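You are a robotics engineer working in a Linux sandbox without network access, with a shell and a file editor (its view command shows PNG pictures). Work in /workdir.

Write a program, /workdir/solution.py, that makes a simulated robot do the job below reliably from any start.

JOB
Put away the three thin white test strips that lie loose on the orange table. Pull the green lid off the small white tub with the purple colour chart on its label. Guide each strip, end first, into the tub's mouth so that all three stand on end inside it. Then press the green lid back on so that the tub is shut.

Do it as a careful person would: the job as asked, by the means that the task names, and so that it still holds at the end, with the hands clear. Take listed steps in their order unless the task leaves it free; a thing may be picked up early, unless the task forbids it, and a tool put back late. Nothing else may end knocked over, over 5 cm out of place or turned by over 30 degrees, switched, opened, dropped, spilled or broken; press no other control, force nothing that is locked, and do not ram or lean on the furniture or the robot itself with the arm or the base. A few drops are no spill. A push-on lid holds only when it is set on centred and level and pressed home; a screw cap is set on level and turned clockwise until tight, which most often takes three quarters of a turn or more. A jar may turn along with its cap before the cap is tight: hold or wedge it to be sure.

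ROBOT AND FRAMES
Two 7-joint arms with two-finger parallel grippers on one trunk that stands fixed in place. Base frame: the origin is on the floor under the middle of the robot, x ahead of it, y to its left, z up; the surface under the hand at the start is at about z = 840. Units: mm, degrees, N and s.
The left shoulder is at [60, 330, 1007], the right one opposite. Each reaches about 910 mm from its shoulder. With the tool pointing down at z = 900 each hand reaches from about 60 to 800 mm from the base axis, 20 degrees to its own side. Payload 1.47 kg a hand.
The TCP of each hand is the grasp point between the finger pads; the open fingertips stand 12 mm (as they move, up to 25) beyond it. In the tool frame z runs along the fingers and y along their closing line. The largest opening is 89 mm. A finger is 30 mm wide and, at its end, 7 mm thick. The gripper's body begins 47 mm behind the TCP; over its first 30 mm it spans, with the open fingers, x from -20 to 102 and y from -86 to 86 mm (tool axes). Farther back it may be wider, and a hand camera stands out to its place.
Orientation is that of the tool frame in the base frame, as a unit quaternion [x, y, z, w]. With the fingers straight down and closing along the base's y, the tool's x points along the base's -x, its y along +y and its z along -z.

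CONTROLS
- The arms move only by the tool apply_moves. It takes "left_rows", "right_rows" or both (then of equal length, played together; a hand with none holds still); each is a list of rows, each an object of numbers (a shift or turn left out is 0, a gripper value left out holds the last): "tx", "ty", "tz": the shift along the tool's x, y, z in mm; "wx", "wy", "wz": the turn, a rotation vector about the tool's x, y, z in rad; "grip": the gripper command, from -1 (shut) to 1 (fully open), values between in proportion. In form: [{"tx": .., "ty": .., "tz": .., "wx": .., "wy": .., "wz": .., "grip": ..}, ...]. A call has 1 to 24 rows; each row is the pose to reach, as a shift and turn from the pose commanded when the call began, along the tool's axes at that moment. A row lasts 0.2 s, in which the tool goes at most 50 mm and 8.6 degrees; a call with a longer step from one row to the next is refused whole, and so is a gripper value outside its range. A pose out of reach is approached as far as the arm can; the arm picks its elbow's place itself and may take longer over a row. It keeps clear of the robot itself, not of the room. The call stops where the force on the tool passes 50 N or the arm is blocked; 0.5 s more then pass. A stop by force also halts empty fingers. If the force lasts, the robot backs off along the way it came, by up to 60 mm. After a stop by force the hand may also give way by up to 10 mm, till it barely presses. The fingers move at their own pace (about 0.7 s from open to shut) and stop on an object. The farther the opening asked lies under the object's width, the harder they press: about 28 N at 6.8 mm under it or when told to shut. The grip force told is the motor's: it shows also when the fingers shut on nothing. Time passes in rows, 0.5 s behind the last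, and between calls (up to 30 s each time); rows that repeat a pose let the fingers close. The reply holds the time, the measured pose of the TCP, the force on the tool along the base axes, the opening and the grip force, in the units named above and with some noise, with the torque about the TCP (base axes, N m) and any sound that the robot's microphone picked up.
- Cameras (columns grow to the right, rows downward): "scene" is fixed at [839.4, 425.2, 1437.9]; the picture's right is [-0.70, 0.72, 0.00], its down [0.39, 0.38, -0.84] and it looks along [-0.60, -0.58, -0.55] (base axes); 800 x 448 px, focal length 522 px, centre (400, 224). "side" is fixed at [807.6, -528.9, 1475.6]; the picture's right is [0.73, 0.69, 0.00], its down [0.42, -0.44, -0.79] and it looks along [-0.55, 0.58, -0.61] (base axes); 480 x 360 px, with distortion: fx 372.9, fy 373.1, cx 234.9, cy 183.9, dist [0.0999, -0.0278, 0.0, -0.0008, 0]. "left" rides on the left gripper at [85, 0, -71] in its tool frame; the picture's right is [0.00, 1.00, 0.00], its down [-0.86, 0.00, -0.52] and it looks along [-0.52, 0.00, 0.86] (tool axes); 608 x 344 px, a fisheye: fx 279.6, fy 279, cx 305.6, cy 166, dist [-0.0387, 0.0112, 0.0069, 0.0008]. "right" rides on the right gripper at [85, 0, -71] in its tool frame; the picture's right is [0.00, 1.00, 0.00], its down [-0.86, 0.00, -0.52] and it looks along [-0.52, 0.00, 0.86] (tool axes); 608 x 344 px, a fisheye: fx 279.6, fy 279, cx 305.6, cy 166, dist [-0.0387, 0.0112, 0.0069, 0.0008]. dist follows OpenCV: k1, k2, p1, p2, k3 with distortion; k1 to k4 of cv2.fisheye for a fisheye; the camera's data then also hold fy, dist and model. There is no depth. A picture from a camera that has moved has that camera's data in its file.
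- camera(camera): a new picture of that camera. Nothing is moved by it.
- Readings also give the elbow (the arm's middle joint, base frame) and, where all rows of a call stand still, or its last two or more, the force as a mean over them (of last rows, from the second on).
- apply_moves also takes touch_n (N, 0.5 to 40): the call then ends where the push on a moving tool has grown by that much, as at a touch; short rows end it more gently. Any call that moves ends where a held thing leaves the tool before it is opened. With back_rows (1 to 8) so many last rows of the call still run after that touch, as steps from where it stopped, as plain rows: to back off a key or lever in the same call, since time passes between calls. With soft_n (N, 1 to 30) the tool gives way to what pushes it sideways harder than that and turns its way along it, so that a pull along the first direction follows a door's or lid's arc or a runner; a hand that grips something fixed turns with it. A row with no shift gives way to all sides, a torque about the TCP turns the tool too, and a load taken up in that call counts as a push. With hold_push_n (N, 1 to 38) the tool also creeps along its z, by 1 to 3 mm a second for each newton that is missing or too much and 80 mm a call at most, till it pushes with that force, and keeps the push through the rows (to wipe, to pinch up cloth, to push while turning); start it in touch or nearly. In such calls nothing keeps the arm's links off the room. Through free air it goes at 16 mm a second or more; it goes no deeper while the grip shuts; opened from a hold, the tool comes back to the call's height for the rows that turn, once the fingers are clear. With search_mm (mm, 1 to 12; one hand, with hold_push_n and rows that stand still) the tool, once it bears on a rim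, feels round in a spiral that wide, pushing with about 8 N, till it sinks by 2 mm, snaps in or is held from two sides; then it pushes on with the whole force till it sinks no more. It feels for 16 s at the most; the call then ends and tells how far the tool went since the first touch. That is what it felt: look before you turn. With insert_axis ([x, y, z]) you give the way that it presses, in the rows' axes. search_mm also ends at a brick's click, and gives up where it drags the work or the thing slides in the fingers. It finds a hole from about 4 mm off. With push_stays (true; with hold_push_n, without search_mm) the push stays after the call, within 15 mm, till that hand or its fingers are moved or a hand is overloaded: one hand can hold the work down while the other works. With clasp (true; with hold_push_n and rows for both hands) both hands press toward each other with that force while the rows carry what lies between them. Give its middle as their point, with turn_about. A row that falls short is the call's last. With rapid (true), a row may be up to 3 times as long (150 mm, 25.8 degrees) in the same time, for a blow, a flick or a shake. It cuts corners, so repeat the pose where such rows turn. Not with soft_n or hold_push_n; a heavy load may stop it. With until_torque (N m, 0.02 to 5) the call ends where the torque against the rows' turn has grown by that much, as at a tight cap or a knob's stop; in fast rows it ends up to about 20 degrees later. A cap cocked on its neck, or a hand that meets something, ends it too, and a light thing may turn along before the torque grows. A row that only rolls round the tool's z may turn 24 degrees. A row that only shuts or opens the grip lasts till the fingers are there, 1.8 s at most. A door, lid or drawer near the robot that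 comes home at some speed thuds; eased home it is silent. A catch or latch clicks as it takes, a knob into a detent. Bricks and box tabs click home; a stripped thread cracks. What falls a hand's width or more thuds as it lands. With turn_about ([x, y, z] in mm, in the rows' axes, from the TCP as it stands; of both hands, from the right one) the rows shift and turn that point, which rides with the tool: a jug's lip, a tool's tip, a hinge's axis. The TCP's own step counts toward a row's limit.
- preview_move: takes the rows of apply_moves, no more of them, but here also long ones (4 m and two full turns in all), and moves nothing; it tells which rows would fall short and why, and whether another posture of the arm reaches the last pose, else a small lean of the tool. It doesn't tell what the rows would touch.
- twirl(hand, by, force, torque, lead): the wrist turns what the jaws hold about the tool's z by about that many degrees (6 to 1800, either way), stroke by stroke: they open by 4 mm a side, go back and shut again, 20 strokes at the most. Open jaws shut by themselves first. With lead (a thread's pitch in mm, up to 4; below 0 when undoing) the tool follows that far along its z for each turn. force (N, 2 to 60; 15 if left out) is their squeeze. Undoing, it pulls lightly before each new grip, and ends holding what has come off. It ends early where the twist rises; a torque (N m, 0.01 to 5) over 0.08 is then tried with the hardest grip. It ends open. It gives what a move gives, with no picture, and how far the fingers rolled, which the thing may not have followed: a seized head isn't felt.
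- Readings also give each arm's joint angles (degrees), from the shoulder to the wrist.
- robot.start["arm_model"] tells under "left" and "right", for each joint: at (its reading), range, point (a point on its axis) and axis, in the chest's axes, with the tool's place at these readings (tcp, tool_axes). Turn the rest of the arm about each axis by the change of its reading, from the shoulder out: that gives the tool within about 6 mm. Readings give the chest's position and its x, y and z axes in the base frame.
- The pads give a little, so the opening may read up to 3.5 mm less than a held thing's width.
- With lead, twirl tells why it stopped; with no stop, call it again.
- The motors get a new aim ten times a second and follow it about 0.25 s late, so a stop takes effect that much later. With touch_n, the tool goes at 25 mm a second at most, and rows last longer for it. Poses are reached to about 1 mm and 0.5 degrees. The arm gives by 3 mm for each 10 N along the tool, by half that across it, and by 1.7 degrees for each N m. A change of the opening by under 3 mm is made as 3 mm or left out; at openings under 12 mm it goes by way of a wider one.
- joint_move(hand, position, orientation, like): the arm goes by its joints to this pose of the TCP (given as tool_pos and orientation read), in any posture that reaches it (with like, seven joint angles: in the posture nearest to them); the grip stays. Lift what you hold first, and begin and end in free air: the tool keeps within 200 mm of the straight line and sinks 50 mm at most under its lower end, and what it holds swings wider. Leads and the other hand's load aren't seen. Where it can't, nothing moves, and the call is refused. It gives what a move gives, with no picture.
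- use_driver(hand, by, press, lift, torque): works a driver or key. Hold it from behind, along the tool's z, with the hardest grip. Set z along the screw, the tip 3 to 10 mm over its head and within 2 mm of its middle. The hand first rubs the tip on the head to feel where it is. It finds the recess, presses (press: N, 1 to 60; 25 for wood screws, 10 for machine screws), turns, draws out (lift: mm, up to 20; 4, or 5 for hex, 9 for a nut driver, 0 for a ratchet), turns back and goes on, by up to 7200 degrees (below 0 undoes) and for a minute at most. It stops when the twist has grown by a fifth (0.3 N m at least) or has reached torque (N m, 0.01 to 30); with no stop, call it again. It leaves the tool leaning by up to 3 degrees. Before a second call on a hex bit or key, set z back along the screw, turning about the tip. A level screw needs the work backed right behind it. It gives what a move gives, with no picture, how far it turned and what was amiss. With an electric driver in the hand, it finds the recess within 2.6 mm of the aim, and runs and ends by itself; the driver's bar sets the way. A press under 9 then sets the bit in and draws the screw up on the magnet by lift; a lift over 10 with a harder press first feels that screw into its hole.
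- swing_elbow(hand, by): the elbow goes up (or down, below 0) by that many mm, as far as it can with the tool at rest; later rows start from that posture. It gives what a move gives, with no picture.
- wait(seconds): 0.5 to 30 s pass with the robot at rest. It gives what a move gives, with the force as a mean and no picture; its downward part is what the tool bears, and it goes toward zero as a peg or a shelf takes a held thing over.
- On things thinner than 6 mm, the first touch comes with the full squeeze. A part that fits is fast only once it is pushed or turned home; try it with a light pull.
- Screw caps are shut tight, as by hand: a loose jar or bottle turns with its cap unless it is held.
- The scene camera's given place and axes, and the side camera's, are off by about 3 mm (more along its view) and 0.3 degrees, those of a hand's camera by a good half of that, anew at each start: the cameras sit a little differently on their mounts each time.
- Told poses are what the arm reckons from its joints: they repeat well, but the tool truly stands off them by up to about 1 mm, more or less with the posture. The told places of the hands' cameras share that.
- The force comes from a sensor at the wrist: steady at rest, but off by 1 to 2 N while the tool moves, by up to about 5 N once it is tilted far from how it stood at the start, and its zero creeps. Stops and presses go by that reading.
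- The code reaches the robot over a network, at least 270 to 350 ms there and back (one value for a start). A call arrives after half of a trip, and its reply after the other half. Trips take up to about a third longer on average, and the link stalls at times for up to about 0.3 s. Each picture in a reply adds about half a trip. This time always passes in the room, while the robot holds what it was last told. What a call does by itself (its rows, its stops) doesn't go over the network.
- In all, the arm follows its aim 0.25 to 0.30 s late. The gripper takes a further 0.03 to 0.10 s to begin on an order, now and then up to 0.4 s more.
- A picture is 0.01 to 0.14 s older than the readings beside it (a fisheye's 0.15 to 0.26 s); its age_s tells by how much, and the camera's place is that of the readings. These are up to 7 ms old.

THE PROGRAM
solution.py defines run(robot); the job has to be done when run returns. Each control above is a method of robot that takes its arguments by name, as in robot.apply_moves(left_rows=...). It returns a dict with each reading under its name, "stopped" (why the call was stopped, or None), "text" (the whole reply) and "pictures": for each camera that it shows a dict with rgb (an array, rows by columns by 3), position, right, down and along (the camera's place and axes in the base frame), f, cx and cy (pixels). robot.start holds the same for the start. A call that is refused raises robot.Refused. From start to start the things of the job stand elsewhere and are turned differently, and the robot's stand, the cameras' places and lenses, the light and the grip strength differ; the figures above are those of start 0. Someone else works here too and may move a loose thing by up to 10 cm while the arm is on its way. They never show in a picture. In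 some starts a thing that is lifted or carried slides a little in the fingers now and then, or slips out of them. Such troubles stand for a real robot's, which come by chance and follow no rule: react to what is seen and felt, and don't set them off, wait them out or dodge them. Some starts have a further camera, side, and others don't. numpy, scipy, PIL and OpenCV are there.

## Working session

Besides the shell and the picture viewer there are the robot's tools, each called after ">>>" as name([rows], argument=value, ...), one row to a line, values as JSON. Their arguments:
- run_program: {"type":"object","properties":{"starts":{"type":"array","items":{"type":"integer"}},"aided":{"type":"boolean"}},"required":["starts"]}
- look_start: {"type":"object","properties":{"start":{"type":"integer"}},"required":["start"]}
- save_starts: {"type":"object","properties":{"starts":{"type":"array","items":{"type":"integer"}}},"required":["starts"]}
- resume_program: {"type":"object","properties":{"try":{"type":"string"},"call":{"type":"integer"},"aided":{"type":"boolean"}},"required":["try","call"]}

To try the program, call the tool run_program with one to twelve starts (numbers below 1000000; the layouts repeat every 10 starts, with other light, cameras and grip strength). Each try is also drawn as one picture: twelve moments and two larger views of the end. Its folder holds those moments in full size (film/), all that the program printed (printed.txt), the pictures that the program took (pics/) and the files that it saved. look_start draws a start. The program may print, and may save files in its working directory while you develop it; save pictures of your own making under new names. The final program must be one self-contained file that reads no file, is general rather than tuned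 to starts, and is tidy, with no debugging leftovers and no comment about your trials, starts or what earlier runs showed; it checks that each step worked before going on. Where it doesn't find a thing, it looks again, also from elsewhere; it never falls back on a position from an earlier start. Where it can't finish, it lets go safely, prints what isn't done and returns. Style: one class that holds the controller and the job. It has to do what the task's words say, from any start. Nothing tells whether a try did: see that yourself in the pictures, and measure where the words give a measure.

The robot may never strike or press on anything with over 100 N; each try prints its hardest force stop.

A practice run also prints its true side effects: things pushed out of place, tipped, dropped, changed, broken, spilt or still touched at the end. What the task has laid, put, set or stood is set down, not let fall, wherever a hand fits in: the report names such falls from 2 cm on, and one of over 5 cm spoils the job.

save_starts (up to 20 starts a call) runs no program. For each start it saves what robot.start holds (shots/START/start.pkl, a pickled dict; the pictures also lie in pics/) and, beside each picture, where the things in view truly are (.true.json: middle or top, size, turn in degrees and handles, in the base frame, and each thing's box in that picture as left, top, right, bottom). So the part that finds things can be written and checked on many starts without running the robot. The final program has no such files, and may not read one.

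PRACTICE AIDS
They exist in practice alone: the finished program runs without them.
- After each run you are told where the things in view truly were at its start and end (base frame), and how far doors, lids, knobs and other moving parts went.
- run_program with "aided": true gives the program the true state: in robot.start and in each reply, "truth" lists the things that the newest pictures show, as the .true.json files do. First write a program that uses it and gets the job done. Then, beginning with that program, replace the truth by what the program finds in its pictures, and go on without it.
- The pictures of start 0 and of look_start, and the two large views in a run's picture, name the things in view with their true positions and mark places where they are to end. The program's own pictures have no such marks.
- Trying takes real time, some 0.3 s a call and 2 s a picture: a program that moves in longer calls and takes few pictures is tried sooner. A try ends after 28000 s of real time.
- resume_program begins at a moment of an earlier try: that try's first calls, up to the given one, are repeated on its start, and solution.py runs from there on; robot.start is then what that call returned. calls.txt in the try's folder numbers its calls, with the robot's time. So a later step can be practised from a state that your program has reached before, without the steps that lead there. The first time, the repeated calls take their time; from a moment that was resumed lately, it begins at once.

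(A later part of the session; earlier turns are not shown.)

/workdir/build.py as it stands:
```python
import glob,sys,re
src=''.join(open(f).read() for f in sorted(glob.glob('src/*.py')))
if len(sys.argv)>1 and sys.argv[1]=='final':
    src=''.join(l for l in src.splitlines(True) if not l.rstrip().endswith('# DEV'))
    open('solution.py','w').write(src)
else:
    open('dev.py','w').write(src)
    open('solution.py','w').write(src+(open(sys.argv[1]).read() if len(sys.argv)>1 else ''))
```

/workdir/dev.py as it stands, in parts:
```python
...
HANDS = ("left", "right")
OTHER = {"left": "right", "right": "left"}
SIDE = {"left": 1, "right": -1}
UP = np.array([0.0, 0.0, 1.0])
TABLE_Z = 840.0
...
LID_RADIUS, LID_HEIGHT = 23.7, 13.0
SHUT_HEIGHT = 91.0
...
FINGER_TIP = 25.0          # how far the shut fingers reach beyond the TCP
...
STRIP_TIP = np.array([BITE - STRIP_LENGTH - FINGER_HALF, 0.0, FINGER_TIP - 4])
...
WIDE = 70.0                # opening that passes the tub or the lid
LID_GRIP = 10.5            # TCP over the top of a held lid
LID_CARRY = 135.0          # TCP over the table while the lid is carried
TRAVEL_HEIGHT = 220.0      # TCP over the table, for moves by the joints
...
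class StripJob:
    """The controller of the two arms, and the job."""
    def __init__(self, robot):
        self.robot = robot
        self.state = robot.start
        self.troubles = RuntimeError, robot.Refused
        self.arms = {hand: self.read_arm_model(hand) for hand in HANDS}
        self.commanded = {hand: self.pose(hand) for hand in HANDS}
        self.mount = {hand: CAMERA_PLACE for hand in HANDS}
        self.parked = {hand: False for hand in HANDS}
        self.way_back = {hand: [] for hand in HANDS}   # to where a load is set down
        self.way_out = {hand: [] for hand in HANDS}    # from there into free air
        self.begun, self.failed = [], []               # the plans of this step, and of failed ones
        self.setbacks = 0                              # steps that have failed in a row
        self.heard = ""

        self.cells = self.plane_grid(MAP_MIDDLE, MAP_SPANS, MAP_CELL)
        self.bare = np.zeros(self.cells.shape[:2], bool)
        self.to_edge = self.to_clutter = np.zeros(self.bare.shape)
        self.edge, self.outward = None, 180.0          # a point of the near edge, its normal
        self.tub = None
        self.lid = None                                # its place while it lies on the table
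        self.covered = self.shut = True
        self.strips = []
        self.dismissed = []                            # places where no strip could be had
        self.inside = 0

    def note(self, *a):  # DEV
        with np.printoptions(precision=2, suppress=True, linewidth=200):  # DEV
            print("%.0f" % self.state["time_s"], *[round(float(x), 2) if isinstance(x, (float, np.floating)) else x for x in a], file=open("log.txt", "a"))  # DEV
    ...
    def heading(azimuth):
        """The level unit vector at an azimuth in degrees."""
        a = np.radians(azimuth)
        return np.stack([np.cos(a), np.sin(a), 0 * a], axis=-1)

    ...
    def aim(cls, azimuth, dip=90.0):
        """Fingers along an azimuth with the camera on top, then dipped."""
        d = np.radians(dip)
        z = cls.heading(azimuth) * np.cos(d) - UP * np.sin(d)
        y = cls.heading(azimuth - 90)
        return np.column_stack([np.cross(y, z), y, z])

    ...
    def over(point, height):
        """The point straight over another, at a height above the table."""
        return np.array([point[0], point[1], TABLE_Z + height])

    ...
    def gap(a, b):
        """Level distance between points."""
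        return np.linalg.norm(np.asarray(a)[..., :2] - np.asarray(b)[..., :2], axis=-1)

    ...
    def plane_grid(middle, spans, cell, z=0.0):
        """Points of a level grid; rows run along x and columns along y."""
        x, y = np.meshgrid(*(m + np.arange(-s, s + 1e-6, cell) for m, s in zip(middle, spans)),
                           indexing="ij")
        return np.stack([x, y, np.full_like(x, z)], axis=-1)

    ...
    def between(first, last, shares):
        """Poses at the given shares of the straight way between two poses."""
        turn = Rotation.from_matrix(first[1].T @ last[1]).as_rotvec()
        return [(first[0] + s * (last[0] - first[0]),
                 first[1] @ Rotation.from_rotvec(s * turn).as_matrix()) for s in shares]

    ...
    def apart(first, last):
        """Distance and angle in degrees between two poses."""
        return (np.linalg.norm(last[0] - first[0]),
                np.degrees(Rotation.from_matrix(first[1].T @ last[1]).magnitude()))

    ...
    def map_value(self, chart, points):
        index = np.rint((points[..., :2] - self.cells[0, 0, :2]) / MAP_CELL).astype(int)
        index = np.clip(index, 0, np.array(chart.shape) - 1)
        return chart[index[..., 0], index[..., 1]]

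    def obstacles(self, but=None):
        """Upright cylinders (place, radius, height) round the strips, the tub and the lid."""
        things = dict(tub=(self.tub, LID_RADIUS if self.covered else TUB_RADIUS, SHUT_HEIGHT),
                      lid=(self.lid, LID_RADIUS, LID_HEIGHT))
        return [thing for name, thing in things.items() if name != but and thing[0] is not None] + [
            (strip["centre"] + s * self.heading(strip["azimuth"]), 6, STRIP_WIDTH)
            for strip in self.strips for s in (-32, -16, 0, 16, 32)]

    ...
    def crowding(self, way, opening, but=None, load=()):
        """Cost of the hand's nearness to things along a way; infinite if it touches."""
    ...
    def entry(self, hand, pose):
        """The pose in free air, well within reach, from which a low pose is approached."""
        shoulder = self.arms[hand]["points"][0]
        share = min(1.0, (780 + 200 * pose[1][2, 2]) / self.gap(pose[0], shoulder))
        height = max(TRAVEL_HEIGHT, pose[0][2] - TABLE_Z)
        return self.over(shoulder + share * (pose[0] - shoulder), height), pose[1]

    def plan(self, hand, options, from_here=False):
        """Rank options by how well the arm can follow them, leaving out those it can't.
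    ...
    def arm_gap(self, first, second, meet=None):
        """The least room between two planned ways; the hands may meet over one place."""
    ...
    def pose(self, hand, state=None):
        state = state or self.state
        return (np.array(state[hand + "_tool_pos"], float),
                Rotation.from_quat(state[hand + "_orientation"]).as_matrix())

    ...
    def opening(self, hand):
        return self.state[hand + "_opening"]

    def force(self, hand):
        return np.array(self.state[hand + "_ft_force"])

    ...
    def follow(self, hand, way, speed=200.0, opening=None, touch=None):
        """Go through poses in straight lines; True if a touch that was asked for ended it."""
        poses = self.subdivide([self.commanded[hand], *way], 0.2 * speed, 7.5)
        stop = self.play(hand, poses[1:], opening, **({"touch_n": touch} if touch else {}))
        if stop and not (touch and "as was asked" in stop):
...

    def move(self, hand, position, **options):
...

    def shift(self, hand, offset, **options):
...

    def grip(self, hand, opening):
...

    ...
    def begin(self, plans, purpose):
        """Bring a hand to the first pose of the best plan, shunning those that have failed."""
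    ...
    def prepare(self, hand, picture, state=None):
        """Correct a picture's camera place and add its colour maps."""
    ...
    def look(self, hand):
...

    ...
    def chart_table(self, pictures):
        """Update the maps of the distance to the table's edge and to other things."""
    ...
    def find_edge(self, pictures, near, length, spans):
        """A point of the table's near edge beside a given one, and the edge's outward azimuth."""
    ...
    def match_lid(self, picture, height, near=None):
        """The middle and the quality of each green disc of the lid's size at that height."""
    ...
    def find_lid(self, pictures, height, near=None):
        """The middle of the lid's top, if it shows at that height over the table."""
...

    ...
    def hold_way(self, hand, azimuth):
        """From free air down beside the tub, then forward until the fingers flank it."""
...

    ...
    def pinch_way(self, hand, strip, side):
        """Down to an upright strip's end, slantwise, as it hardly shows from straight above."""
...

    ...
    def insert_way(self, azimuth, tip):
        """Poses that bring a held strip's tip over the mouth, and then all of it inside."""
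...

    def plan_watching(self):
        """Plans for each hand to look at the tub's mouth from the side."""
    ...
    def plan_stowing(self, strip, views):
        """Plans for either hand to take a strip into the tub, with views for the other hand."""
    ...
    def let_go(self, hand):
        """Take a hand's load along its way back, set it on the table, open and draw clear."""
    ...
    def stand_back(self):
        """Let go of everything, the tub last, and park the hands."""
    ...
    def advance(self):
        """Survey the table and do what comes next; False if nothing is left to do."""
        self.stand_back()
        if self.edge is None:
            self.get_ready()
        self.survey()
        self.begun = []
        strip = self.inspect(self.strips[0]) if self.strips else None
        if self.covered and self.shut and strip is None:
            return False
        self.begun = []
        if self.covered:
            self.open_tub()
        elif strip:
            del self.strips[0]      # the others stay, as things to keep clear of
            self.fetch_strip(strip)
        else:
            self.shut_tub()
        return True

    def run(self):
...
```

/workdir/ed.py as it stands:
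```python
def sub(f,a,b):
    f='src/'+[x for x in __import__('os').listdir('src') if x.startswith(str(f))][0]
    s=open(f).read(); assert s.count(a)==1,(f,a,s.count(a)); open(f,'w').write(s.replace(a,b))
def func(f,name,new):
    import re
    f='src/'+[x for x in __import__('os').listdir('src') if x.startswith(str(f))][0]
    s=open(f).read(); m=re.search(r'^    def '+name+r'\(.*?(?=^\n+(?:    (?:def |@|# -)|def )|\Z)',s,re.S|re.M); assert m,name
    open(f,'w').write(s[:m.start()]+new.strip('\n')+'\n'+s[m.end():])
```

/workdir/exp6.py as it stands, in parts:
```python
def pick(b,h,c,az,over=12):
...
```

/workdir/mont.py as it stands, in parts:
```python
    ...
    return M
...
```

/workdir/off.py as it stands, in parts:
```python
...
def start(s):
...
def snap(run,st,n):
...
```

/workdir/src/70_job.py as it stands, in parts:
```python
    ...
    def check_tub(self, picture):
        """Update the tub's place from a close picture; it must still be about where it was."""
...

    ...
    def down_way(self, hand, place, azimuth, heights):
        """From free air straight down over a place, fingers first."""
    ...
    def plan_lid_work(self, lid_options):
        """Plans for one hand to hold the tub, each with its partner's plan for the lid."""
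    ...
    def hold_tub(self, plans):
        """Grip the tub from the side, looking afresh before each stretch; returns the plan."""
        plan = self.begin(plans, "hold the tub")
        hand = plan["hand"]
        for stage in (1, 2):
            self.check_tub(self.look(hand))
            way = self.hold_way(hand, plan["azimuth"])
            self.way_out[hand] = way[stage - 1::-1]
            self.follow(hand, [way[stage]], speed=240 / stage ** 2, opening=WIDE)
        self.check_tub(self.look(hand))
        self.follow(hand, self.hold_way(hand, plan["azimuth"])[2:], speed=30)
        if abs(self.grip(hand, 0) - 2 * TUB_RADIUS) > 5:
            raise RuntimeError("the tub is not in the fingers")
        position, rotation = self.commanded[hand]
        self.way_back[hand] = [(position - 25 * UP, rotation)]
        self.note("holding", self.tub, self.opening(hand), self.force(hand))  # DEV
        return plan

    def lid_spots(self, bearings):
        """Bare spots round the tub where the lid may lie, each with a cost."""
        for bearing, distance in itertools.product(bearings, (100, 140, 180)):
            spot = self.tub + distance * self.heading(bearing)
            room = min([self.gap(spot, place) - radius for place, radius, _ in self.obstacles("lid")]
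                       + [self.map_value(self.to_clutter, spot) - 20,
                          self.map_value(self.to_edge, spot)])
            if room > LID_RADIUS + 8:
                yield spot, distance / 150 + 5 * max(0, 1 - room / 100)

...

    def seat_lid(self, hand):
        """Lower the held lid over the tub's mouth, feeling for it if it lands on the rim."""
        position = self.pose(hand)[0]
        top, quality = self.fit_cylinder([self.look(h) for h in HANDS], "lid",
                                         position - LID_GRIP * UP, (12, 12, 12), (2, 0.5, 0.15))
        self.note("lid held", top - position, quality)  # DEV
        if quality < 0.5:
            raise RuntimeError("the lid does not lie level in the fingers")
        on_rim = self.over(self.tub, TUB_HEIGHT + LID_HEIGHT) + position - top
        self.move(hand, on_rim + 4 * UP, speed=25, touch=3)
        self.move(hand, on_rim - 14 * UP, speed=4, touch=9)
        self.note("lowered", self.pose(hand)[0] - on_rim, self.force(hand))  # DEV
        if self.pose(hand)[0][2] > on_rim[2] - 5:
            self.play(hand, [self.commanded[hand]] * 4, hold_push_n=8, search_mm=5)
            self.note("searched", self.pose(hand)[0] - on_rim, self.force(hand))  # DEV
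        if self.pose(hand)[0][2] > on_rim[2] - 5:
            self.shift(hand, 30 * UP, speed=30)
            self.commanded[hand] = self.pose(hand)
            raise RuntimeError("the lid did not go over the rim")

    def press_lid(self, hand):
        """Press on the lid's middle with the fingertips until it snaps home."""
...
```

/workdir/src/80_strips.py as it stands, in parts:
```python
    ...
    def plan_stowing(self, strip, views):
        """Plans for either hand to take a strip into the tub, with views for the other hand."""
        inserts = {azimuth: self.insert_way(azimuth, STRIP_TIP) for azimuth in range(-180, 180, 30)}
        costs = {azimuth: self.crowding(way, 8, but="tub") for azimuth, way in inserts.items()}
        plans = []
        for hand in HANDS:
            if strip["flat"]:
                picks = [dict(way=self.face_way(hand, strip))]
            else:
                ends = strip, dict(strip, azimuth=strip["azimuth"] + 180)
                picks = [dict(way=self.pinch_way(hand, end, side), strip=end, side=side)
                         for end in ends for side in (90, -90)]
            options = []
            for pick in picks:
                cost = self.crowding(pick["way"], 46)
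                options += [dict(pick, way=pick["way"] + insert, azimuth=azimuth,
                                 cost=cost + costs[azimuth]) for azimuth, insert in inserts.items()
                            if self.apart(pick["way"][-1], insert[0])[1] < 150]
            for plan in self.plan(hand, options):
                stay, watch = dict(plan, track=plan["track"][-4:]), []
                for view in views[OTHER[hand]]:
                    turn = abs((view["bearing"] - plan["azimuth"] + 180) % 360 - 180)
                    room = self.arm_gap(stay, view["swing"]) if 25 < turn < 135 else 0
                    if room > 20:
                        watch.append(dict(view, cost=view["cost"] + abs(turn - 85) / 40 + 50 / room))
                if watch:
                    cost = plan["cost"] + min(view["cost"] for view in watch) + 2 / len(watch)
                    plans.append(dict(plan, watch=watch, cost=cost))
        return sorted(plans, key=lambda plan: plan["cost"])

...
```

```bash
cd /workdir && grep -vE "begin park|mouth\?" runs/033_start52/log.txt | sed -E "s/\['strip[^]]*\][^]]*\]//g" | sed -n '10,42p' | cut -c1-230
```

```text
379 begin hold the tub right 35.44 {'azimuth': 30} [  54.   42.    1.   93. -142.   41.  153.]
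379   pic 4 right 
381   pic 5 right
384   pic 6 right
387 holding [563.35 256.7  928.  ] 41.4 [ 0.   0.1 -0.8]
390 begin reach the lid left 31.0 {'azimuth': 30} [  0.  10.   9. 110.  -2.  61.  40.]
390   pic 7 left  
390    lid? 13.0 [495.2  389.35 853.  ] 0.92
400 lid felt 6.6 [-0.2 -0.2  0.7]
411 set down right [552.4 250.4 894.7]
428 begin turn the lid over left 27.56 {} [   2.    4.    9.  130.   97.   82. -135.]
430   pic 8 left ['p tub', [563, 256, 884], 0] 
430    lid? 13.0 [492.7 389.7 853. ] 0.8
432   pic 9 left
432    lid? 13.0 [493.35 389.55 853.  ] 0.82
436 lid gripped 46.7 [-0.3 -0.3  0.6]
443    reply left {'stopped': 'stopped in row 17 (left hand): the held thing left the tool; the commanded pose is now the measured one', 'heard': 'thud'} [ 480.3   17.2 1059.9] [-0.3, -0.5, 1.3]
443 SETBACK something slipped from the left hand
450   pic 10 left
450   pic 11 right
450    lid? 91 [615.65 583.3  931.  ] 0.58 0.33
450    lid? 91 [616.  553.7 931. ] 0.58 0.24
450    lid? 13.0 [ 492.7 -133.   853. ] 0.6
459 begin get a view left 1.0 {'bearing': 211, 'elevation': 65} [  13.   -1.    0.  102.   -0.   79. -136.]
460   pic 12 left ['b lid', [492, -128, 846], 0]
460    lid? 91 [615.65 583.3  931.  ] 0.58 0.33
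460    lid? 91 [616.  553.7 931. ] 0.58 0.24
460    lid? 13.0 [ 492.7 -133.   853. ] 0.6
472 begin get a view right 0.04 {'bearing': -131, 'elevation': 65} [ 49.   6.  -0. 124.  -0.  -1.   0.]
474   pic 13 right
474    lid? 91 [615.65 583.3  931.  ] 0.58 0.33
474    lid? 91 [616.  553.7 931. ] 0.58 0.24
474    lid? 13.0 [ 492.7 -133.   853. ] 0.6
```

View /workdir/runs/033_start52/film.png

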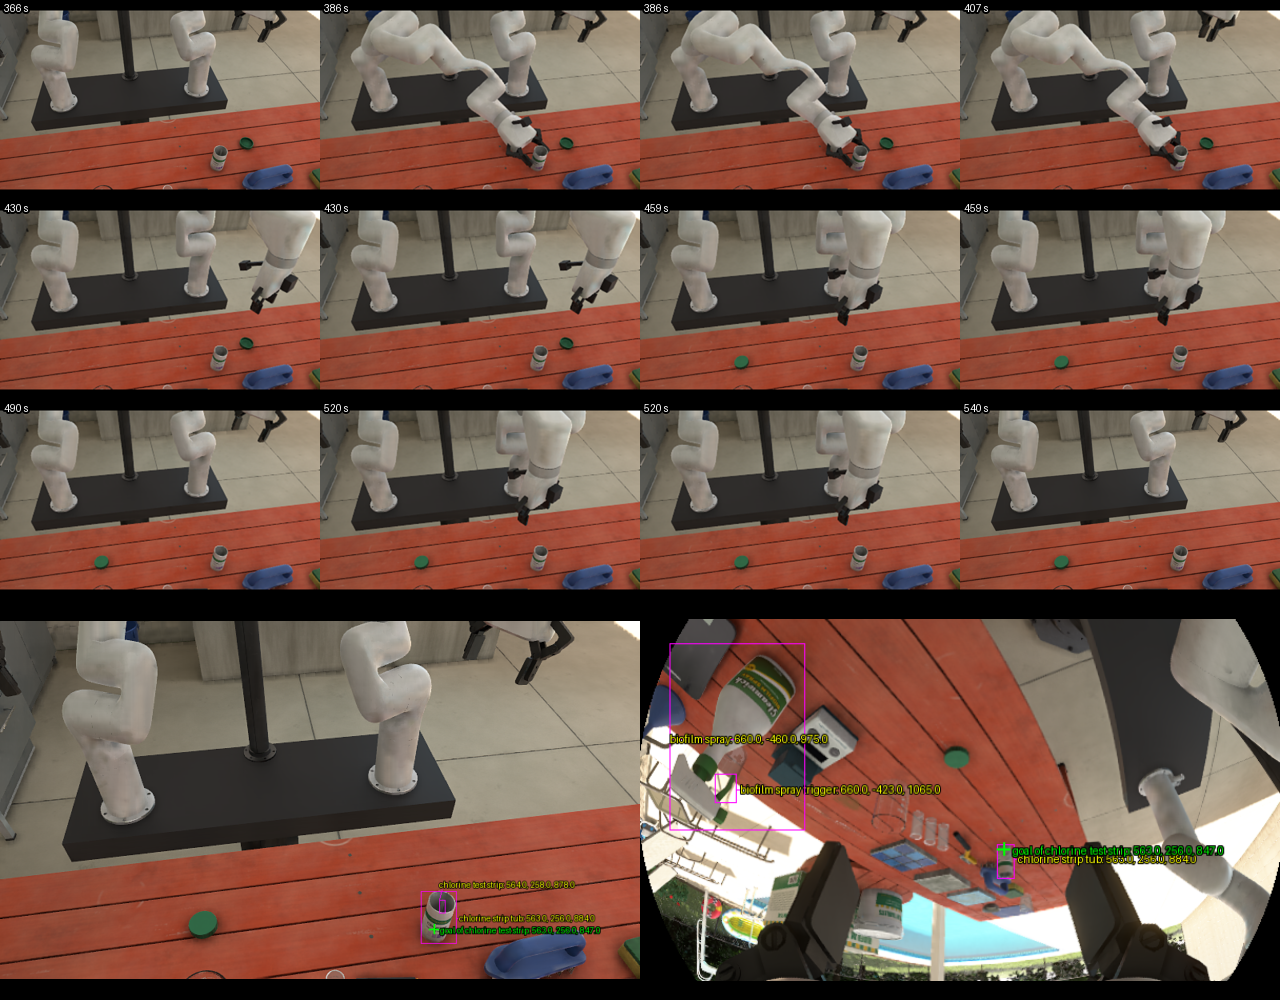

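```bash
cd /workdir && cat > e5.py <<'EOF'
from ed import *
f='src/70_job.py'; s=open(f).read()
a=s.index('    def lid_spots('); b=s.index('    def seat_lid(')
new='''    def plan_lid_places(self, hand, azimuths):
        """Plans from where a hand is to a bare spot for the lid, best across the tub from its hold."""
        here, options = self.commanded[hand], []
        for turn, distance in itertools.product(range(-180, 180, 20), (100, 140, 180)):
            spot = self.tub + distance * self.heading(self.hold["azimuth"] + turn)
            room = min([self.gap(spot, place) - radius for place, radius, _ in self.obstacles("lid")]
                       + [self.map_value(self.to_clutter, spot) - 20,
                          self.map_value(self.to_edge, spot)])
            if room < LID_RADIUS + 8:
                continue
            cost = distance / 150 + 5 * max(0, 1 - room / 100) + 20 * (abs(turn) > 80)
            for azimuth in azimuths:
                down = self.down_way(hand, spot, azimuth, (here[0][2] - TABLE_Z, 38))[1:]
                options.append(dict(way=[here] + down, cost=cost + self.crowding(down, WIDE, "lid")))
        return self.plan(hand, options, from_here=True)

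    def laying_way(self, plans):
        """The way on which the best of these plans sets the lid down."""
        if not plans:
            raise RuntimeError("found no place for the lid")
        _, above, (position, rotation) = plans[0]["way"]
        return [above, (position, rotation), (self.over(position, 15), rotation)]

    def grip_lid(self, hand, place, height):
        if self.move(hand, self.over(place, height), speed=25, touch=6):
            raise RuntimeError("the fingers met something beside the lid")
        self.lid_upright = False
        if abs(self.grip(hand, 0) - 2 * LID_RADIUS) > 4:
            raise RuntimeError("the lid is not in the fingers")
        self.note("lid gripped", self.opening(hand), self.force(hand))  # DEV

    def open_tub(self):
        """Hold the tub, pull the lid straight off and lay it on the table."""
        self.hold_tub(self.plan_lid_work(lambda hand, azimuth: [
            dict(way=self.down_way(hand, self.tub, azimuth, (LID_CARRY, SHUT_HEIGHT)), cost=0)]))
        hand = self.begin([self.hold["partner"]], "reach the lid")["hand"]
        self.move(hand, self.over(self.tub, LID_CARRY), opening=WIDE - 6)
        way = self.laying_way([plan for plan in self.plan_lid_places(hand, [self.hold["azimuth"]])
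                               if self.arm_gap(self.hold, plan, meet=self.tub) > 5])
        self.check_tub(self.look(hand))
        self.grip_lid(hand, self.tub, SHUT_HEIGHT + LID_GRIP)
        self.shut, self.heard = False, ""
        self.move(hand, self.over(self.tub, LID_CARRY), speed=7.5)
        self.note("pulled", self.opening(hand), self.force(hand), self.force(OTHER[hand]))  # DEV
        if "pop" not in self.heard and abs(self.force(hand)[2]) > 5:
            self.move(hand, self.over(self.tub, SHUT_HEIGHT + LID_GRIP), speed=7.5)
            raise RuntimeError("the lid did not come off")
        self.way_back[hand] = way
        self.let_go(hand)
        self.lid_upright = True

    def shut_tub(self):
        """Hold the tub, set the lid on it and press it home."""
        def options(hand, azimuth):
            for turn in (0, -45, 45, -90, 90):
                way = self.down_way(hand, self.lid, azimuth + turn, (70, 24, LID_CARRY))
                yield dict(way=way + self.down_way(hand, self.tub, azimuth, (LID_CARRY, 100))[1:],
                           cost=abs(turn) / 90 + self.crowding(way[:3], WIDE, but="lid"))

        plans = self.plan_lid_work(options)
        if not plans:
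            return self.fetch_lid()
        self.hold_tub(plans)
        hand = self.begin([self.hold["partner"]], "reach the lid")["hand"]
        self.lift_lid(hand)
        hover = self.over(self.tub, LID_CARRY), self.aim(self.hold["azimuth"])
        self.follow(hand, [hover], speed=150)
        self.way_back[hand].insert(0, hover)
        self.heard = ""
        self.seat_lid(hand)
        self.way_back[hand] = []
        self.grip(hand, WIDE - 6)
        return self.press_lid(hand)

    def check_lid(self, hand):
        """Update the lying lid's place from a close picture."""
        place = self.find_lid([self.look(hand)], LID_HEIGHT, self.lid)
        if place is None or self.gap(place, self.lid) > 15:
            raise RuntimeError("the lid has moved")
        self.lid = place

    def lift_lid(self, hand):
        """Take the lying lid by its sides and lift it."""
        self.check_lid(hand)
        self.move(hand, self.over(self.lid, 45), opening=WIDE - 6)
        self.check_lid(hand)
        self.grip_lid(hand, self.lid, LID_HEIGHT + LID_GRIP + 1)
        self.way_back[hand] = [(self.over(self.lid, height), self.commanded[hand][1])
                               for height in (LID_CARRY, 38, 15)]
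        self.follow(hand, self.way_back[hand][:1], speed=150)

'''
s=s[:a]+new+s[b:]
s=s.rstrip('\n')+'''

    # ------------------------------------------------ a lid that has strayed

    def reach_lid(self):
        """Bring a hand over the lying lid, rather not the one that holds the tub; returns it."""
        plans = []
        for hand in HANDS:
            ways = [self.down_way(hand, self.lid, azimuth, (70, 24)) for azimuth in range(0, 360, 15)]
            plans += self.plan(hand, [dict(way=way, cost=self.crowding(way, WIDE, but="lid")
                                           + 10 * (hand == self.hold["hand"])) for way in ways])
        return self.begin(plans, "reach the lid")["hand"]

    def fetch_lid(self):
        """Carry the lid to where it can be taken while the tub is held."""
        hand = self.reach_lid()
        self.lift_lid(hand)
        self.way_back[hand] = self.laying_way(self.plan_lid_places(hand, range(0, 360, 45)))
        self.let_go(hand)
        self.lid_upright = True

    def right_lid(self):
        """Feel with the shut fingers whether the lid lies hollow side up; if so, turn it over."""
        hand = self.reach_lid()
        self.check_lid(hand)
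        self.move(hand, self.over(self.lid, LID_HEIGHT + FINGER_TIP + 6), speed=120, opening=0)
        self.shift(hand, -13 * UP, speed=3, touch=3)
        height = self.pose(hand)[0][2] - FINGER_TIP - TABLE_Z
        self.note("lid felt", height, self.force(hand))  # DEV
        self.move(hand, self.over(self.lid, 80), speed=80)
        if height < LID_HEIGHT - 3.5:
            self.grip(hand, WIDE - 6)
            self.lift_lid(hand)
            self.pass_lid(hand, OTHER[hand])
        self.lid_upright = True

    def meeting_way(self, hand, roll):
        """A level way, fingers first, to where the hands meet with the lid between them."""
        middle = np.mean([self.arms[h]["points"][0] for h in HANDS], axis=0)
        meeting = self.over(middle + [420, 0, 0], TRAVEL_HEIGHT)
        rotation = (self.aim(-90 * SIDE[hand], 0)
                    @ Rotation.from_euler("z", roll, degrees=True).as_matrix())
        return [(meeting - back * rotation[:, 2], rotation)
                for back in (90, 45, LID_GRIP + LID_HEIGHT / 2)]

    def pass_lid(self, giver, taker):
        """Pass the lid to the other hand, fingers crosswise, which lays it down the other way up."""
        here = self.commanded[giver]
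        offers = self.plan(giver, [
            dict(way=[here, self.entry(giver, here), self.meeting_way(giver, roll)[2]], roll=roll, cost=0)
            for roll in (-90, 0, 90, 180)], from_here=True)
        if not offers:
            raise RuntimeError("found no way to hold out the lid")
        self.follow(giver, offers[0]["way"][1:], speed=150)
        self.way_back[giver].insert(0, offers[0]["way"][1])
        options = [dict(way=self.meeting_way(taker, offers[0]["roll"] + turn), cost=0)
                   for turn in (-90, 90)]
        _, near, there = self.begin(self.plan(taker, options), "take the lid over")["way"]
        way = self.laying_way(self.plan_lid_places(taker, range(0, 360, 45)))
        self.follow(taker, [near], opening=WIDE)
        self.look(taker)  # DEV
        passed = (not self.follow(taker, [there], speed=25, touch=6)
                  and abs(self.grip(taker, 0) - 2 * LID_RADIUS) < 4)
        self.note("passed", passed, self.opening(taker), self.force(taker), self.force(giver))  # DEV
        self.look(taker)  # DEV
        if passed:
            self.way_back[giver], self.way_back[taker] = [], way
        empty = giver if passed else taker
        self.grip(empty, WIDE)
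        self.shift(empty, -70 * self.commanded[empty][1][:, 2])
        self.stand_back()
        if not passed:
            raise RuntimeError("the other hand did not get the lid")
'''
open(f,'w').write(s)
sub('70','''looking afresh before each stretch; returns the plan."""''','''looking afresh before each stretch."""''')
sub('70','''self.force(hand))  # DEV
        return plan
''','''self.force(hand))  # DEV
        self.hold = plan
''')
sub('10','''        self.covered = self.shut = True
''','''        self.hold = None                               # the plan by which the tub was last held
        self.covered = self.shut = self.lid_upright = True
''')
sub('90','''        else:
            self.shut_tub()
''','''        elif self.lid is None:
            raise RuntimeError("the lid is not in sight")
        elif self.lid_upright:
            self.shut_tub()
        else:
            self.right_lid()
''')
EOF
grep -q "def pass_lid" src/70_job.py || python3 e5.py
cat > x4.py <<'EOF'


def run(robot):
    j = StripJob(robot)
    j.mount = dict(left=np.array([82.5, 1.8, -68.4]), right=np.array([82., -0.5, -64.8]))
    j.parked = dict(left=True, right=True)
    P = [j.look(h) for h in HANDS]
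    for h in HANDS:
        j.follow(h, [(np.array([350, 160 * SIDE[h], 1200.]), j.aim(180))]); P.append(j.look(h))
    j.edge, j.outward = j.find_edge(P, j.over((350, 0), 0), 900, (200, 200)); j.chart_table(P)
    j.tub = np.array([566., 253, 928]); j.inside = 3; j.shut = j.covered = j.lid_upright = False
    j.hold = dict(hand="right", azimuth=30)
    globals()["MOST_STEPS"] = 7
    j.run()
EOF
python3 build.py x4.py; grep -E "lid\? 13" runs/033_start52/log.txt | tail -7; python3 vw.py 1 2 33:52:10,11,12,13
```

```text
474    lid? 13.0 [ 492.7 -133.   853. ] 0.6
482    lid? 13.0 [ 490.65 -128.    853.  ] 0.75
490    lid? 13.0 [ 490.85 -131.5   853.  ] 0.67
502    lid? 13.0 [ 490.85 -131.5   853.  ] 0.67
510    lid? 13.0 [ 490.8 -131.7  853. ] 0.67
521    lid? 13.0 [ 490.8 -131.7  853. ] 0.67
533    lid? 13.0 [ 490.8 -131.7  853. ] 0.67
```

View /workdir/view/a.png

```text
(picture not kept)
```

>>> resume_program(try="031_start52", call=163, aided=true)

```text
start 52: the program ran to its end; ended at 581 s after 104 calls; force stops 0; side effects: none; picture: runs/034_start52/film.png
truly, at the start (base frame, mm): chlorine strip tub middle [562.0, 255.0, 884.0], turned 66.0 degrees; chlorine test strip middle [464.0, 223.0, 842.0], turned -10.0 degrees; chlorine test strip middle [484.0, -17.0, 842.0], turned 170.0 degrees; chlorine test strip middle [504.0, -127.0, 842.0], turned -10.0 degrees; chlorine strip tub lid middle [562.0, 255.0, 924.0], turned 66.0 degrees; lab beaker middle [660.0, -110.0, 887.0], turned -90.0 degrees; sample cell middle [662.0, 32.0, 872.0], turned -90.0 degrees; sample cell middle [650.0, 70.0, 872.0], turned -90.0 degrees; sample cell middle [674.0, -6.0, 872.0], turned -90.0 degrees
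truly, at the end (base frame, mm): chlorine strip tub middle [564.0, 254.0, 884.0], turned 66.0 degrees; chlorine test strip middle [566.0, 251.0, 878.0], turned 138.0 degrees; biofilm spray trigger middle [660.0, -423.0, 1065.0], turned to -0.0 degrees (shut 0.0, open 20.0); chlorine strip tub lid middle [564.0, 254.0, 924.0], turned 134.0 degrees; biofilm spray middle [660.0, -460.0, 975.0], turned -90.0 degrees
truly, parts that move: biofilm spray trigger turns from 0 (shut) to 20 (open) degrees: -0 at the start, -0 to -0 on the way, -0 at the end; power key slides from 0 (shut) to 2 (open) mm: -0 at the start, -0 to -0 on the way, -0 at the end; zero key slides from 0 (shut) to 2 (open) mm: -0 at the start, -0 to -0 on the way, -0 at the end; read key slides from 0 (shut) to 2 (open) mm: -0 at the start, -0 to -0 on the way, -0 at the end; meter hood turns from 0 (shut) to 105 (open) degrees: -0 at the start, -0 to -0 on the way, -0 at the end
Setback: something slipped from the right hand.
Done: the strips stand in the tub and it is shut.
```

```bash
cd /workdir; grep -vE "begin park|mouth\?|lid\? 91|pic [0-9]+ (left|right) *$" runs/034_start52/log.txt | sed -E "s/\['strip[^]]*\][^]]*\]//g" | grep -vE "pic [0-9]+ (left|right) *$" | cut -c1-200
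```

```text
368   pic 0 left ['p tub', [563, 255, 884], 0]   ['b lid', [494, 390, 846], 180]
375    edge? [329.   0. 840.] [21.  -0.5] 1.0
382    lid? 13.0 [493.15 388.65 853.  ] 0.71
382 survey [566.85 252.8  928.  ] False [493.15 388.65 853.  ] 0 3
391 begin reach the lid left 27.19 {} [  -8.    2.   -0.  133.   -0.   45. -128.]
391    lid? 13.0 [492.8  389.65 853.  ] 0.86
399 lid felt 6.2 [-0.1 -0.2  0.8]
403    lid? 13.0 [493.15 389.5  853.  ] 0.82
405    lid? 13.0 [493.15 388.85 853.  ] 0.79
409 lid gripped 46.4 [-0.4 -0.3  0.9]
417 begin take the lid over right 0.06 {} [  5.   4.   6. 130.  97.  82. 135.]
419   pic 9 right ['b lid', [480, -1, 1058], 90]
424 passed True 47.5 [ 0.3 -1.5 -0.8] [-0.4  0.8  4.8]
424   pic 10 right ['b lid', [481, -1, 1059], 90]
441    reply right {'stopped': 'stopped in row 24 (right hand): the held thing left the tool; the commanded pose is now the measured one'} [451.1 115.4 878.7] [0.1, 0.0, -0.6]
441 SETBACK something slipped from the right hand
447    lid? 13.0 [454.8  112.35 853.  ] 0.65
447 survey [565.5  253.45 928.  ] False [454.8  112.35 853.  ] 0 3
454 begin reach the lid left 0.22 {} [ 29.   5.  -0. 130.  -0.  46.  29.]
454   pic 13 left ['b lid', [453, 108, 846], 0]
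454    lid? 13.0 [454.15 107.   853.  ] 0.91
460 lid felt 12.2 [-0.3 -0.3  0.9]
470    lid? 13.0 [453.8 112.5 853. ] 0.68
470 survey [566.85 253.1  928.  ] False [453.8 112.5 853. ] 0 3
477 begin reach the lid left 0.22 {} [ 29.   4.  -0. 130.  -0.  46.  29.]
477    lid? 13.0 [453.15 106.8  853.  ] 0.93
480    lid? 13.0 [455.65 107.3  853.  ] 0.72
484 lid gripped 47.1 [-0.3 -0.3  0.8]
494 set down left [505.7 422.5 864.7]
502   pic 18 left ['b lid', [504, 420, 846], 0]
502    lid? 13.0 [503.85 419.5  853.  ] 0.77
502 survey [566.  253.1 928. ] False [503.85 419.5  853.  ] 0 3
510 begin hold the tub right 5.39 {'azimuth': 30} [  54.   42.    1.   93. -142.   41.  153.]
520 holding [563.65 256.95 928.  ] 41.4 [ 0.1  0.  -0.6]
522 begin reach the lid left 1.07 {'azimuth': 30} [ -1.  10.  10. 110.  -2.  61.  40.]
522    lid? 13.0 [504.2 420.  853. ] 0.96
524    lid? 13.0 [505.   422.45 853.  ] 0.79
529 lid gripped 46.7 [-0.5 -0.3  0.6]
532   pic 25 left  ['b lid', [562, 256, 957], 0]
532 lid held [ -1.3   -0.2  -13.35] 0.89
540 lowered [ 0.55 -0.65 -1.65] [-0.6 -0.1  1.2]
546    reply left {'stopped': 'stopped in row 4 (left hand): it sank and bears again, or is held from two sides; the commanded pose is now the measured one', 'the left tool went since the first touch'
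546 searched [  0.25  -2.75 -10.35] [-0.7  0.8  1.8]
555    reply left {'heard': 'snap'} [564.7 256.8 956.4] [0.3, -2.1, 3.4]
555 pressed 25 [ 1.05 -0.15  0.4 ] [ 0.3 -2.1  3.4]        snap
560 lid height [0.25 0.65 0.3 ] [-0.2 -0.2  1.1]
561   pic 27 right ['p tub', [564, 254, 884], 0]   ['b lid', [564, 254, 924], 0]
570 set down right [553.9 249.2 894.6]
580 survey [562.5  254.35 931.  ] True None 0 3
```

```bash
cd /workdir && cat > e6.py <<'EOF'
from ed import *
func('60','find_lid','''
    def find_lid(self, pictures, height, near=None):
        """The middle of the lid's top, if it shows at that height over the table."""
        best, least = None, 0.5
        for picture in pictures:
            for place, quality in self.match_lid(picture, height, near):
                if near is None:    # other green things stand where the table has never been bare
                    under = self.plane_grid(place[:2], (16, 16), 4)
                    quality -= 0.2 * np.mean(~self.map_value(self.bare, under))
                if quality > least:
                    best, least = place, quality
        self.note("   lid?", height, best, least)  # DEV
        return best
''')
EOF
python3 e6.py; python3 build.py; nproc; cat > t19.py <<'EOF'
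from off import *
import sys,copy
from multiprocessing import Pool
def base(st):
    j,p=snap(31,st,0); q=snap(31,st,1)[1]; j.quiet=1; j0=start(st%20)
    P=[j0.prepare(h,j0.robot.start['pictures'][h]) for h in HANDS]+[p,q]
    j.edge,j.outward=j.find_edge(P,j.over((350,0),0),900,(200,200)); j.chart_table(P); return j
J=base(57); J.bare|=base(51).bare
def work(seed):
    r=np.random.default_rng(seed); j=copy.copy(J); sh=r.choice([-50,0,50],2)
    j.bare=np.roll(J.bare,sh//2,(0,1)); j.edge=J.edge+[*sh,0]
    S=[dict(centre=np.array([x+sh[0],y+sh[1],842.5]),azimuth=-10.,flat=False) for x,y in ((464,173),(484,-67),(504,-177))]
    while 1:
        o=r.uniform(-130,130,2)
        if np.hypot(*o)>66 and S[0]['centre'][0]+o[0]>j.edge[0]+25: break
    j.tub=j.over(S[0]['centre'][:2]+o,91); j.covered=True; j.lid=None; j.strips=S[:]; j.chart_table([])
    j.commanded={h:j.pose(h) for h in HANDS}; out=[seed,sh,j.tub[:2].round(),o.round()]; c=lambda P: round(float(min(p['cost'] for p in P)),1) if P else None
    P=j.plan_lid_work(lambda hand,az:[dict(way=j.down_way(hand,j.tub,az,(LID_CARRY,SHUT_HEIGHT)),cost=0)]); out.append(c(P))
    if not P: return out
    j.hold=H=P[0]; h=H['partner']['hand']; st=j.state; j.state=dict(st); j.state[h+'_joint angles']=np.degrees(H['partner']['track'][3]); j.commanded[h]=H['partner']['way'][1]
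    P=[p for p in j.plan_lid_places(h,[H['azimuth']]) if j.arm_gap(H,p,meet=j.tub)>5]; out.append(c(P)); j.state=st
    if not P: return out
    j.lid=j.over(P[0]['way'][2][0],13); j.covered=False; V=j.plan_watching()
    for k in range(3):
        j.strips=S[k+1:]; out.append(c(j.plan_stowing(S[k],V)))
    def options(hand, azimuth):
        for turn in (0, -45, 45, -90, 90):
            way = j.down_way(hand, j.lid, azimuth + turn, (70, 24, LID_CARRY))
            yield dict(way=way + j.down_way(hand, j.tub, azimuth, (LID_CARRY, 100))[1:],cost=abs(turn) / 90 + j.crowding(way[:3], WIDE, but="lid"))
    out.append(c(j.plan_lid_work(options)))
    return out
if __name__=='__main__':
    R=Pool(4).map(work,range(int(sys.argv[1]),int(sys.argv[2])))
    print(len(R))
    for r in R:
        if None in r[4:] or max(r[4:])>12: print(*r)
EOF
OMP_NUM_THREADS=1 timeout 560 python3 t19.py 0 100
```

```text
2
100
0 [50  0] [454.  54.] [ -60. -119.] 3.8 3.7 None 2.7 3.5 3.5
1 [0 0] [581.  80.] [117. -93.] 4.8 15.1 10.0 4.2 4.2 17.7
4 [50 50] [517. 347.] [  3. 124.] 4.4 1.2 None 3.0 3.3 2.8
5 [50 50] [594. 227.] [80.  4.] 3.8 1.3 None 3.7 3.4 3.8
8 [ 50 -50] [641.  76.] [127. -47.] 14.2 8.4 7.4 5.0 15.4 14.3
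10 [50 50] [438. 308.] [-76.  85.] 3.5 1.2 None 3.2 3.1 3.4
11 [-50 -50] [525.  11.] [ 111. -112.] 6.1 13.2 8.6 10.2 10.3 15.6
12 [  0 -50] [580.  42.] [116. -81.] 5.3 14.5 8.8 12.6 13.8 17.2
13 [50 50] [606. 304.] [92. 81.] 5.8 1.9 None 3.7 3.3 4.3
15 [50 50] [596. 183.] [ 82. -40.] 4.0 1.6 None 3.8 3.4 4.1
19 [0 0] [575. 114.] [111. -59.] 4.6 12.6 6.9 3.6 3.6 13.1
25 [  0 -50] [430.  -6.] [ -34. -129.] 4.4 6.1 3.2 5.8 None 3.6
49 [-50   0] [543. 175.] [129.   2.] 9.3 17.2 8.2 5.6 5.6 10.4
50 [50 50] [601. 235.] [87. 12.] 4.6 1.3 None 3.7 3.3 4.6
52 [50  0] [636. 146.] [122. -27.] 10.7 6.6 15.0 4.3 15.1 10.8
55 [50 50] [610. 150.] [ 96. -73.] 5.8 2.3 None 3.8 3.4 4.8
56 [ 0 50] [395. 251.] [-69.  28.] 3.4 1.2 None 3.0 3.0 3.4
60 [-50 -50] [542. 217.] [128.  94.] 9.6 17.1 6.5 5.6 14.8 9.3
63 [0 0] [592.  94.] [128. -79.] 6.0 19.7 11.5 5.9 5.9 21.3
66 [50 50] [564. 112.] [  50. -111.] 4.4 3.9 None 3.3 3.0 3.4
67 [50  0] [417. 177.] [-97.   4.] 3.4 1.2 None 2.5 3.3 3.4
72 [50 50] [414. 279.] [-100.   56.] 3.4 1.2 None 3.3 3.1 3.4
73 [50  0] [463. 113.] [-51. -60.] 3.7 2.0 None 2.6 3.5 3.7
76 [ 0 50] [590. 270.] [126.  47.] 9.5 16.3 16.9 5.1 5.0 9.0
79 [-50  50] [303. 333.] [-111.  110.] None
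80 [50 50] [442. 259.] [-72.  36.] 3.4 1.2 None 3.0 2.7 3.4
82 [50 50] [606. 150.] [ 92. -73.] 5.7 2.0 None 3.8 3.4 4.7
86 [50  0] [430. 203.] [-84.  30.] 3.4 1.2 None 2.5 3.8 3.4
93 [50 50] [499. 292.] [-15.  69.] 3.4 1.2 None 2.7 2.9 3.4
95 [0 0] [571. 102.] [107. -71.] 4.6 12.1 9.4 3.5 3.5 11.6
96 [50 50] [562. 117.] [  48. -106.] 4.4 3.2 None 3.3 2.9 3.4
97 [-50  50] [538. 140.] [124. -83.] 5.2 17.8 15.8 5.1 5.1 20.5
99 [50  0] [637. 203.] [123.  30.] 9.7 14.5 15.5 4.3 15.2 8.8
```

```bash
cd /workdir && cat > t20.py <<'EOF'
from t19 import *
def case(sh,tub,k=0):
    sh=np.array(sh); j=copy.copy(J); j.bare=np.roll(J.bare,sh//2,(0,1)); j.edge=J.edge+[*sh,0]
    S=[dict(centre=np.array([x+sh[0],y+sh[1],842.5]),azimuth=-10.,flat=False) for x,y in ((464,173),(484,-67),(504,-177))]
    j.tub=j.over(tub,88); j.covered=False; j.lid=None; j.strips=S[k+1:]; j.chart_table([]); s=S[k]
    print('case',sh,tub,[(p['hand'],p['azimuth'],round(float(p['cost']),1)) for p in j.plan_stowing(s,j.plan_watching())][:4])
    for h in HANDS:
        P=j.plan(h,[dict(way=j.pinch_way(h,dict(s,azimuth=a),90),cost=0,a=a) for a in (-10,170)])
        print(' ',h,'pick',[(p['a'],round(float(p['cost']),1),np.degrees(p['track'][-1]).round()) for p in P])
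        P=j.plan(h,[dict(way=j.insert_way(a,STRIP_TIP),cost=0,a=a) for a in range(-180,180,30)])
        for p in P[:5]: print('     ins',p['a'],round(float(p['cost']),1),np.degrees(p['track'][-1]).round())
        P=j.plan(h,[dict(way=j.pinch_way(h,dict(s,azimuth=b),90)+j.insert_way(a,STRIP_TIP),cost=0,a=(b,a)) for a in range(-180,180,30) for b in (-10,170)])
        print('     both',[(p['a'],round(float(p['cost']),1)) for p in P])
case([50,50],[438,308]); case([0,-50],[430,-6],2)
EOF
python3 t20.py | sed 's/array//g'
```

```text
case [50 50] [438, 308] []
  left pick [(-10, 0.4, ([ 12.,   6.,   1., 102.,  -0.,  71.,   3.]))]
     ins -90 0.1 [ -31.   11.   -0.  128.   55.   96. -145.]
     ins 90 0.1 [ 36.  15.   0. 122. -51.  99. 146.]
     ins 60 0.2 [ 40.  -5.   1. 147. -70.  82. 143.]
     ins -120 0.2 [ -22.   28.   -0.  102.   39.  113. -150.]
     ins 120 0.4 [ 27.  31.   0.  96. -35. 117. 151.]
     both []
  right pick []
     ins 120 0.1 [  42.   50.    1.   70.   80.   70. -116.]
     ins 90 0.1 [  51.   33.    1.   96.  111.   39. -131.]
     ins 30 0.2 [  67.   33.   -1.   96. -113.   38.  132.]
     ins 60 1.0 [ 59.  40.  -0. 109.  -2. -40.   1.]
     both []
case [  0 -50] [430, -6] [('right', 120, 3.9), ('right', 90, 3.9), ('right', 120, 4.1), ('right', 90, 4.2)]
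  left pick []
     ins 60 0.1 [ 67.  38.   1.  86. -53. 108. 137.]
     ins 30 0.1 [ 69.  18.   1. 119. -71.  84. 137.]
     ins -120 0.1 [  15.   21.   -1.  114.   67.   88. -137.]
     ins -90 0.1 [  20.    3.   -1.  139.   93.   64. -140.]
     ins 0 0.1 [  62.   -0.    2.  143. -100.   60.  141.]
     both []
  right pick [(-10, 0.4, ([ 12.,   3.,  -1., 106.,   0.,  71.,  21.])), (170, 1.3, ([  14.,  -11.,    1.,  122.,    0.,   69., -155.]))]
     ins -60 0.1 [ 66.  36.   1.  90. -53. 107. 138.]
     ins -30 0.1 [ 69.  16.   1. 121. -71.  83. 138.]
     ins 120 0.1 [  14.   21.   -1.  114.   66.   89. -138.]
     ins 90 0.1 [  18.    2.   -1.  140.   92.   66. -140.]
     ins 0 0.1 [  61.   -2.    2.  145. -101.   59.  141.]
     both [((170, 120), 1.8), ((170, 90), 2.0), ((170, 150), 3.7)]
```

```bash
cd /workdir && cat > e7.py <<'EOF'
from ed import *
sub('80','''                cost = self.crowding(pick["way"], 46)
                options += [dict(pick, way=pick["way"] + insert, azimuth=azimuth,
                                 cost=cost + costs[azimuth]) for azimuth, insert in inserts.items()
                            if self.apart(pick["way"][-1], insert[0])[1] < 150]
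''','''                cost, lifted = self.crowding(pick["way"], 46), pick["way"][-1]
                options += [dict(pick, azimuth=azimuth, cost=cost + costs[azimuth],
                                 way=pick["way"] + self.between(lifted, insert[0], [0.5]) + insert)
                            for azimuth, insert in inserts.items()
                            if self.apart(lifted, insert[0])[1] < 150]
''')
EOF
grep -q "cost, lifted" src/80_strips.py || python3 e7.py; python3 build.py; cat > t21.py <<'EOF'
from t19 import *
print(J.robot.start['arm_model']['left']['range'])
for tub in ([303,333],[310,286]):
    sh=np.array([-50,50]); j=copy.copy(J); j.bare=np.roll(J.bare,sh//2,(0,1)); j.edge=J.edge+[*sh,0]; j.tub=j.over(tub,91); j.chart_table([])
    for h in HANDS:
        print(h,'hold',[(p['a'],round(float(p['cost']),1)) for p in j.plan(h,[dict(way=j.hold_way(h,a),cost=0,a=a) for a in range(-180,180,15)])])
        P=j.plan(h,[dict(way=j.down_way(h,j.tub,a,(135,91)),cost=0,a=a) for a in range(-180,180,15)])
        print(h,'lid',[(p['a'],round(float(p['cost']),1)) for p in P],[np.degrees(p['track'][-1]).round() for p in P[:1]])
EOF
python3 t21.py; OMP_NUM_THREADS=1 timeout 540 python3 t19.py 0 100 | grep -E "None|^100$"
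```

```text
[[-175.0, 175.0], [-116.0, 118.0], [-175.0, 175.0], [-3.0, 181.0], [-175.0, 175.0], [-95.0, 178.0], [-175.0, 175.0]]
left hold [(-90, 3.0), (90, 3.0), (105, 3.1), (-105, 3.2), (120, 3.5), (-75, 3.5), (-120, 3.5), (75, 3.6), (-60, 5.8), (60, 6.2), (135, 11.3), (-135, 14.3)]
left lid [] []
right hold [(120, 1.0), (105, 1.1), (90, 2.3), (60, 6.9), (135, 8.2)]
right lid [] []
left hold [(-105, 2.9), (75, 2.9), (90, 2.9), (-90, 3.0), (-120, 3.1), (105, 3.2), (120, 3.7), (60, 3.8), (-75, 4.4), (45, 6.8), (135, 14.7), (-135, 16.9), (-150, 44.4)]
left lid [(30, 3.0), (45, 3.0), (15, 3.0), (60, 3.0), (0, 3.0), (75, 3.0), (-15, 3.0), (90, 3.0), (-30, 3.0), (105, 3.0), (-45, 3.0), (120, 3.0), (-60, 3.0), (-75, 3.0), (-90, 3.0), (-105, 3.0), (-120, 3.0), (-135, 3.0), (135, 3.0), (-150, 3.0), (-165, 3.7), (150, 4.5)] [array([ 10., -44.,   0., 159.,   0.,  65.,  40.])]
right hold [(120, 1.0), (105, 1.2), (90, 2.4), (45, 2.8), (135, 11.0), (150, 42.2)]
right lid [(-15, 0.3), (0, 0.3), (-30, 0.3), (15, 0.3), (-45, 0.3), (30, 0.3), (-60, 0.3), (45, 0.3), (-75, 0.3), (60, 0.3), (75, 0.3), (90, 0.3), (105, 0.3), (-150, 0.3), (120, 0.6), (-165, 0.7), (135, 1.1), (-180, 1.1), (-135, 1.3), (165, 1.4), (150, 1.4), (-90, 1.4)] [array([68., 43.,  0., 61.,  0., 76., 83.])]
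100
5 [50 50] [594. 227.] [80.  4.] 3.8 1.3 None 3.7 3.4 3.8
15 [50 50] [596. 183.] [ 82. -40.] 4.0 1.6 None 3.8 3.4 4.1
50 [50 50] [601. 235.] [87. 12.] 4.6 1.3 None 3.7 3.4 4.6
66 [50 50] [564. 112.] [  50. -111.] 4.4 3.9 None 3.3 3.0 3.4
79 [-50  50] [303. 333.] [-111.  110.] None
```

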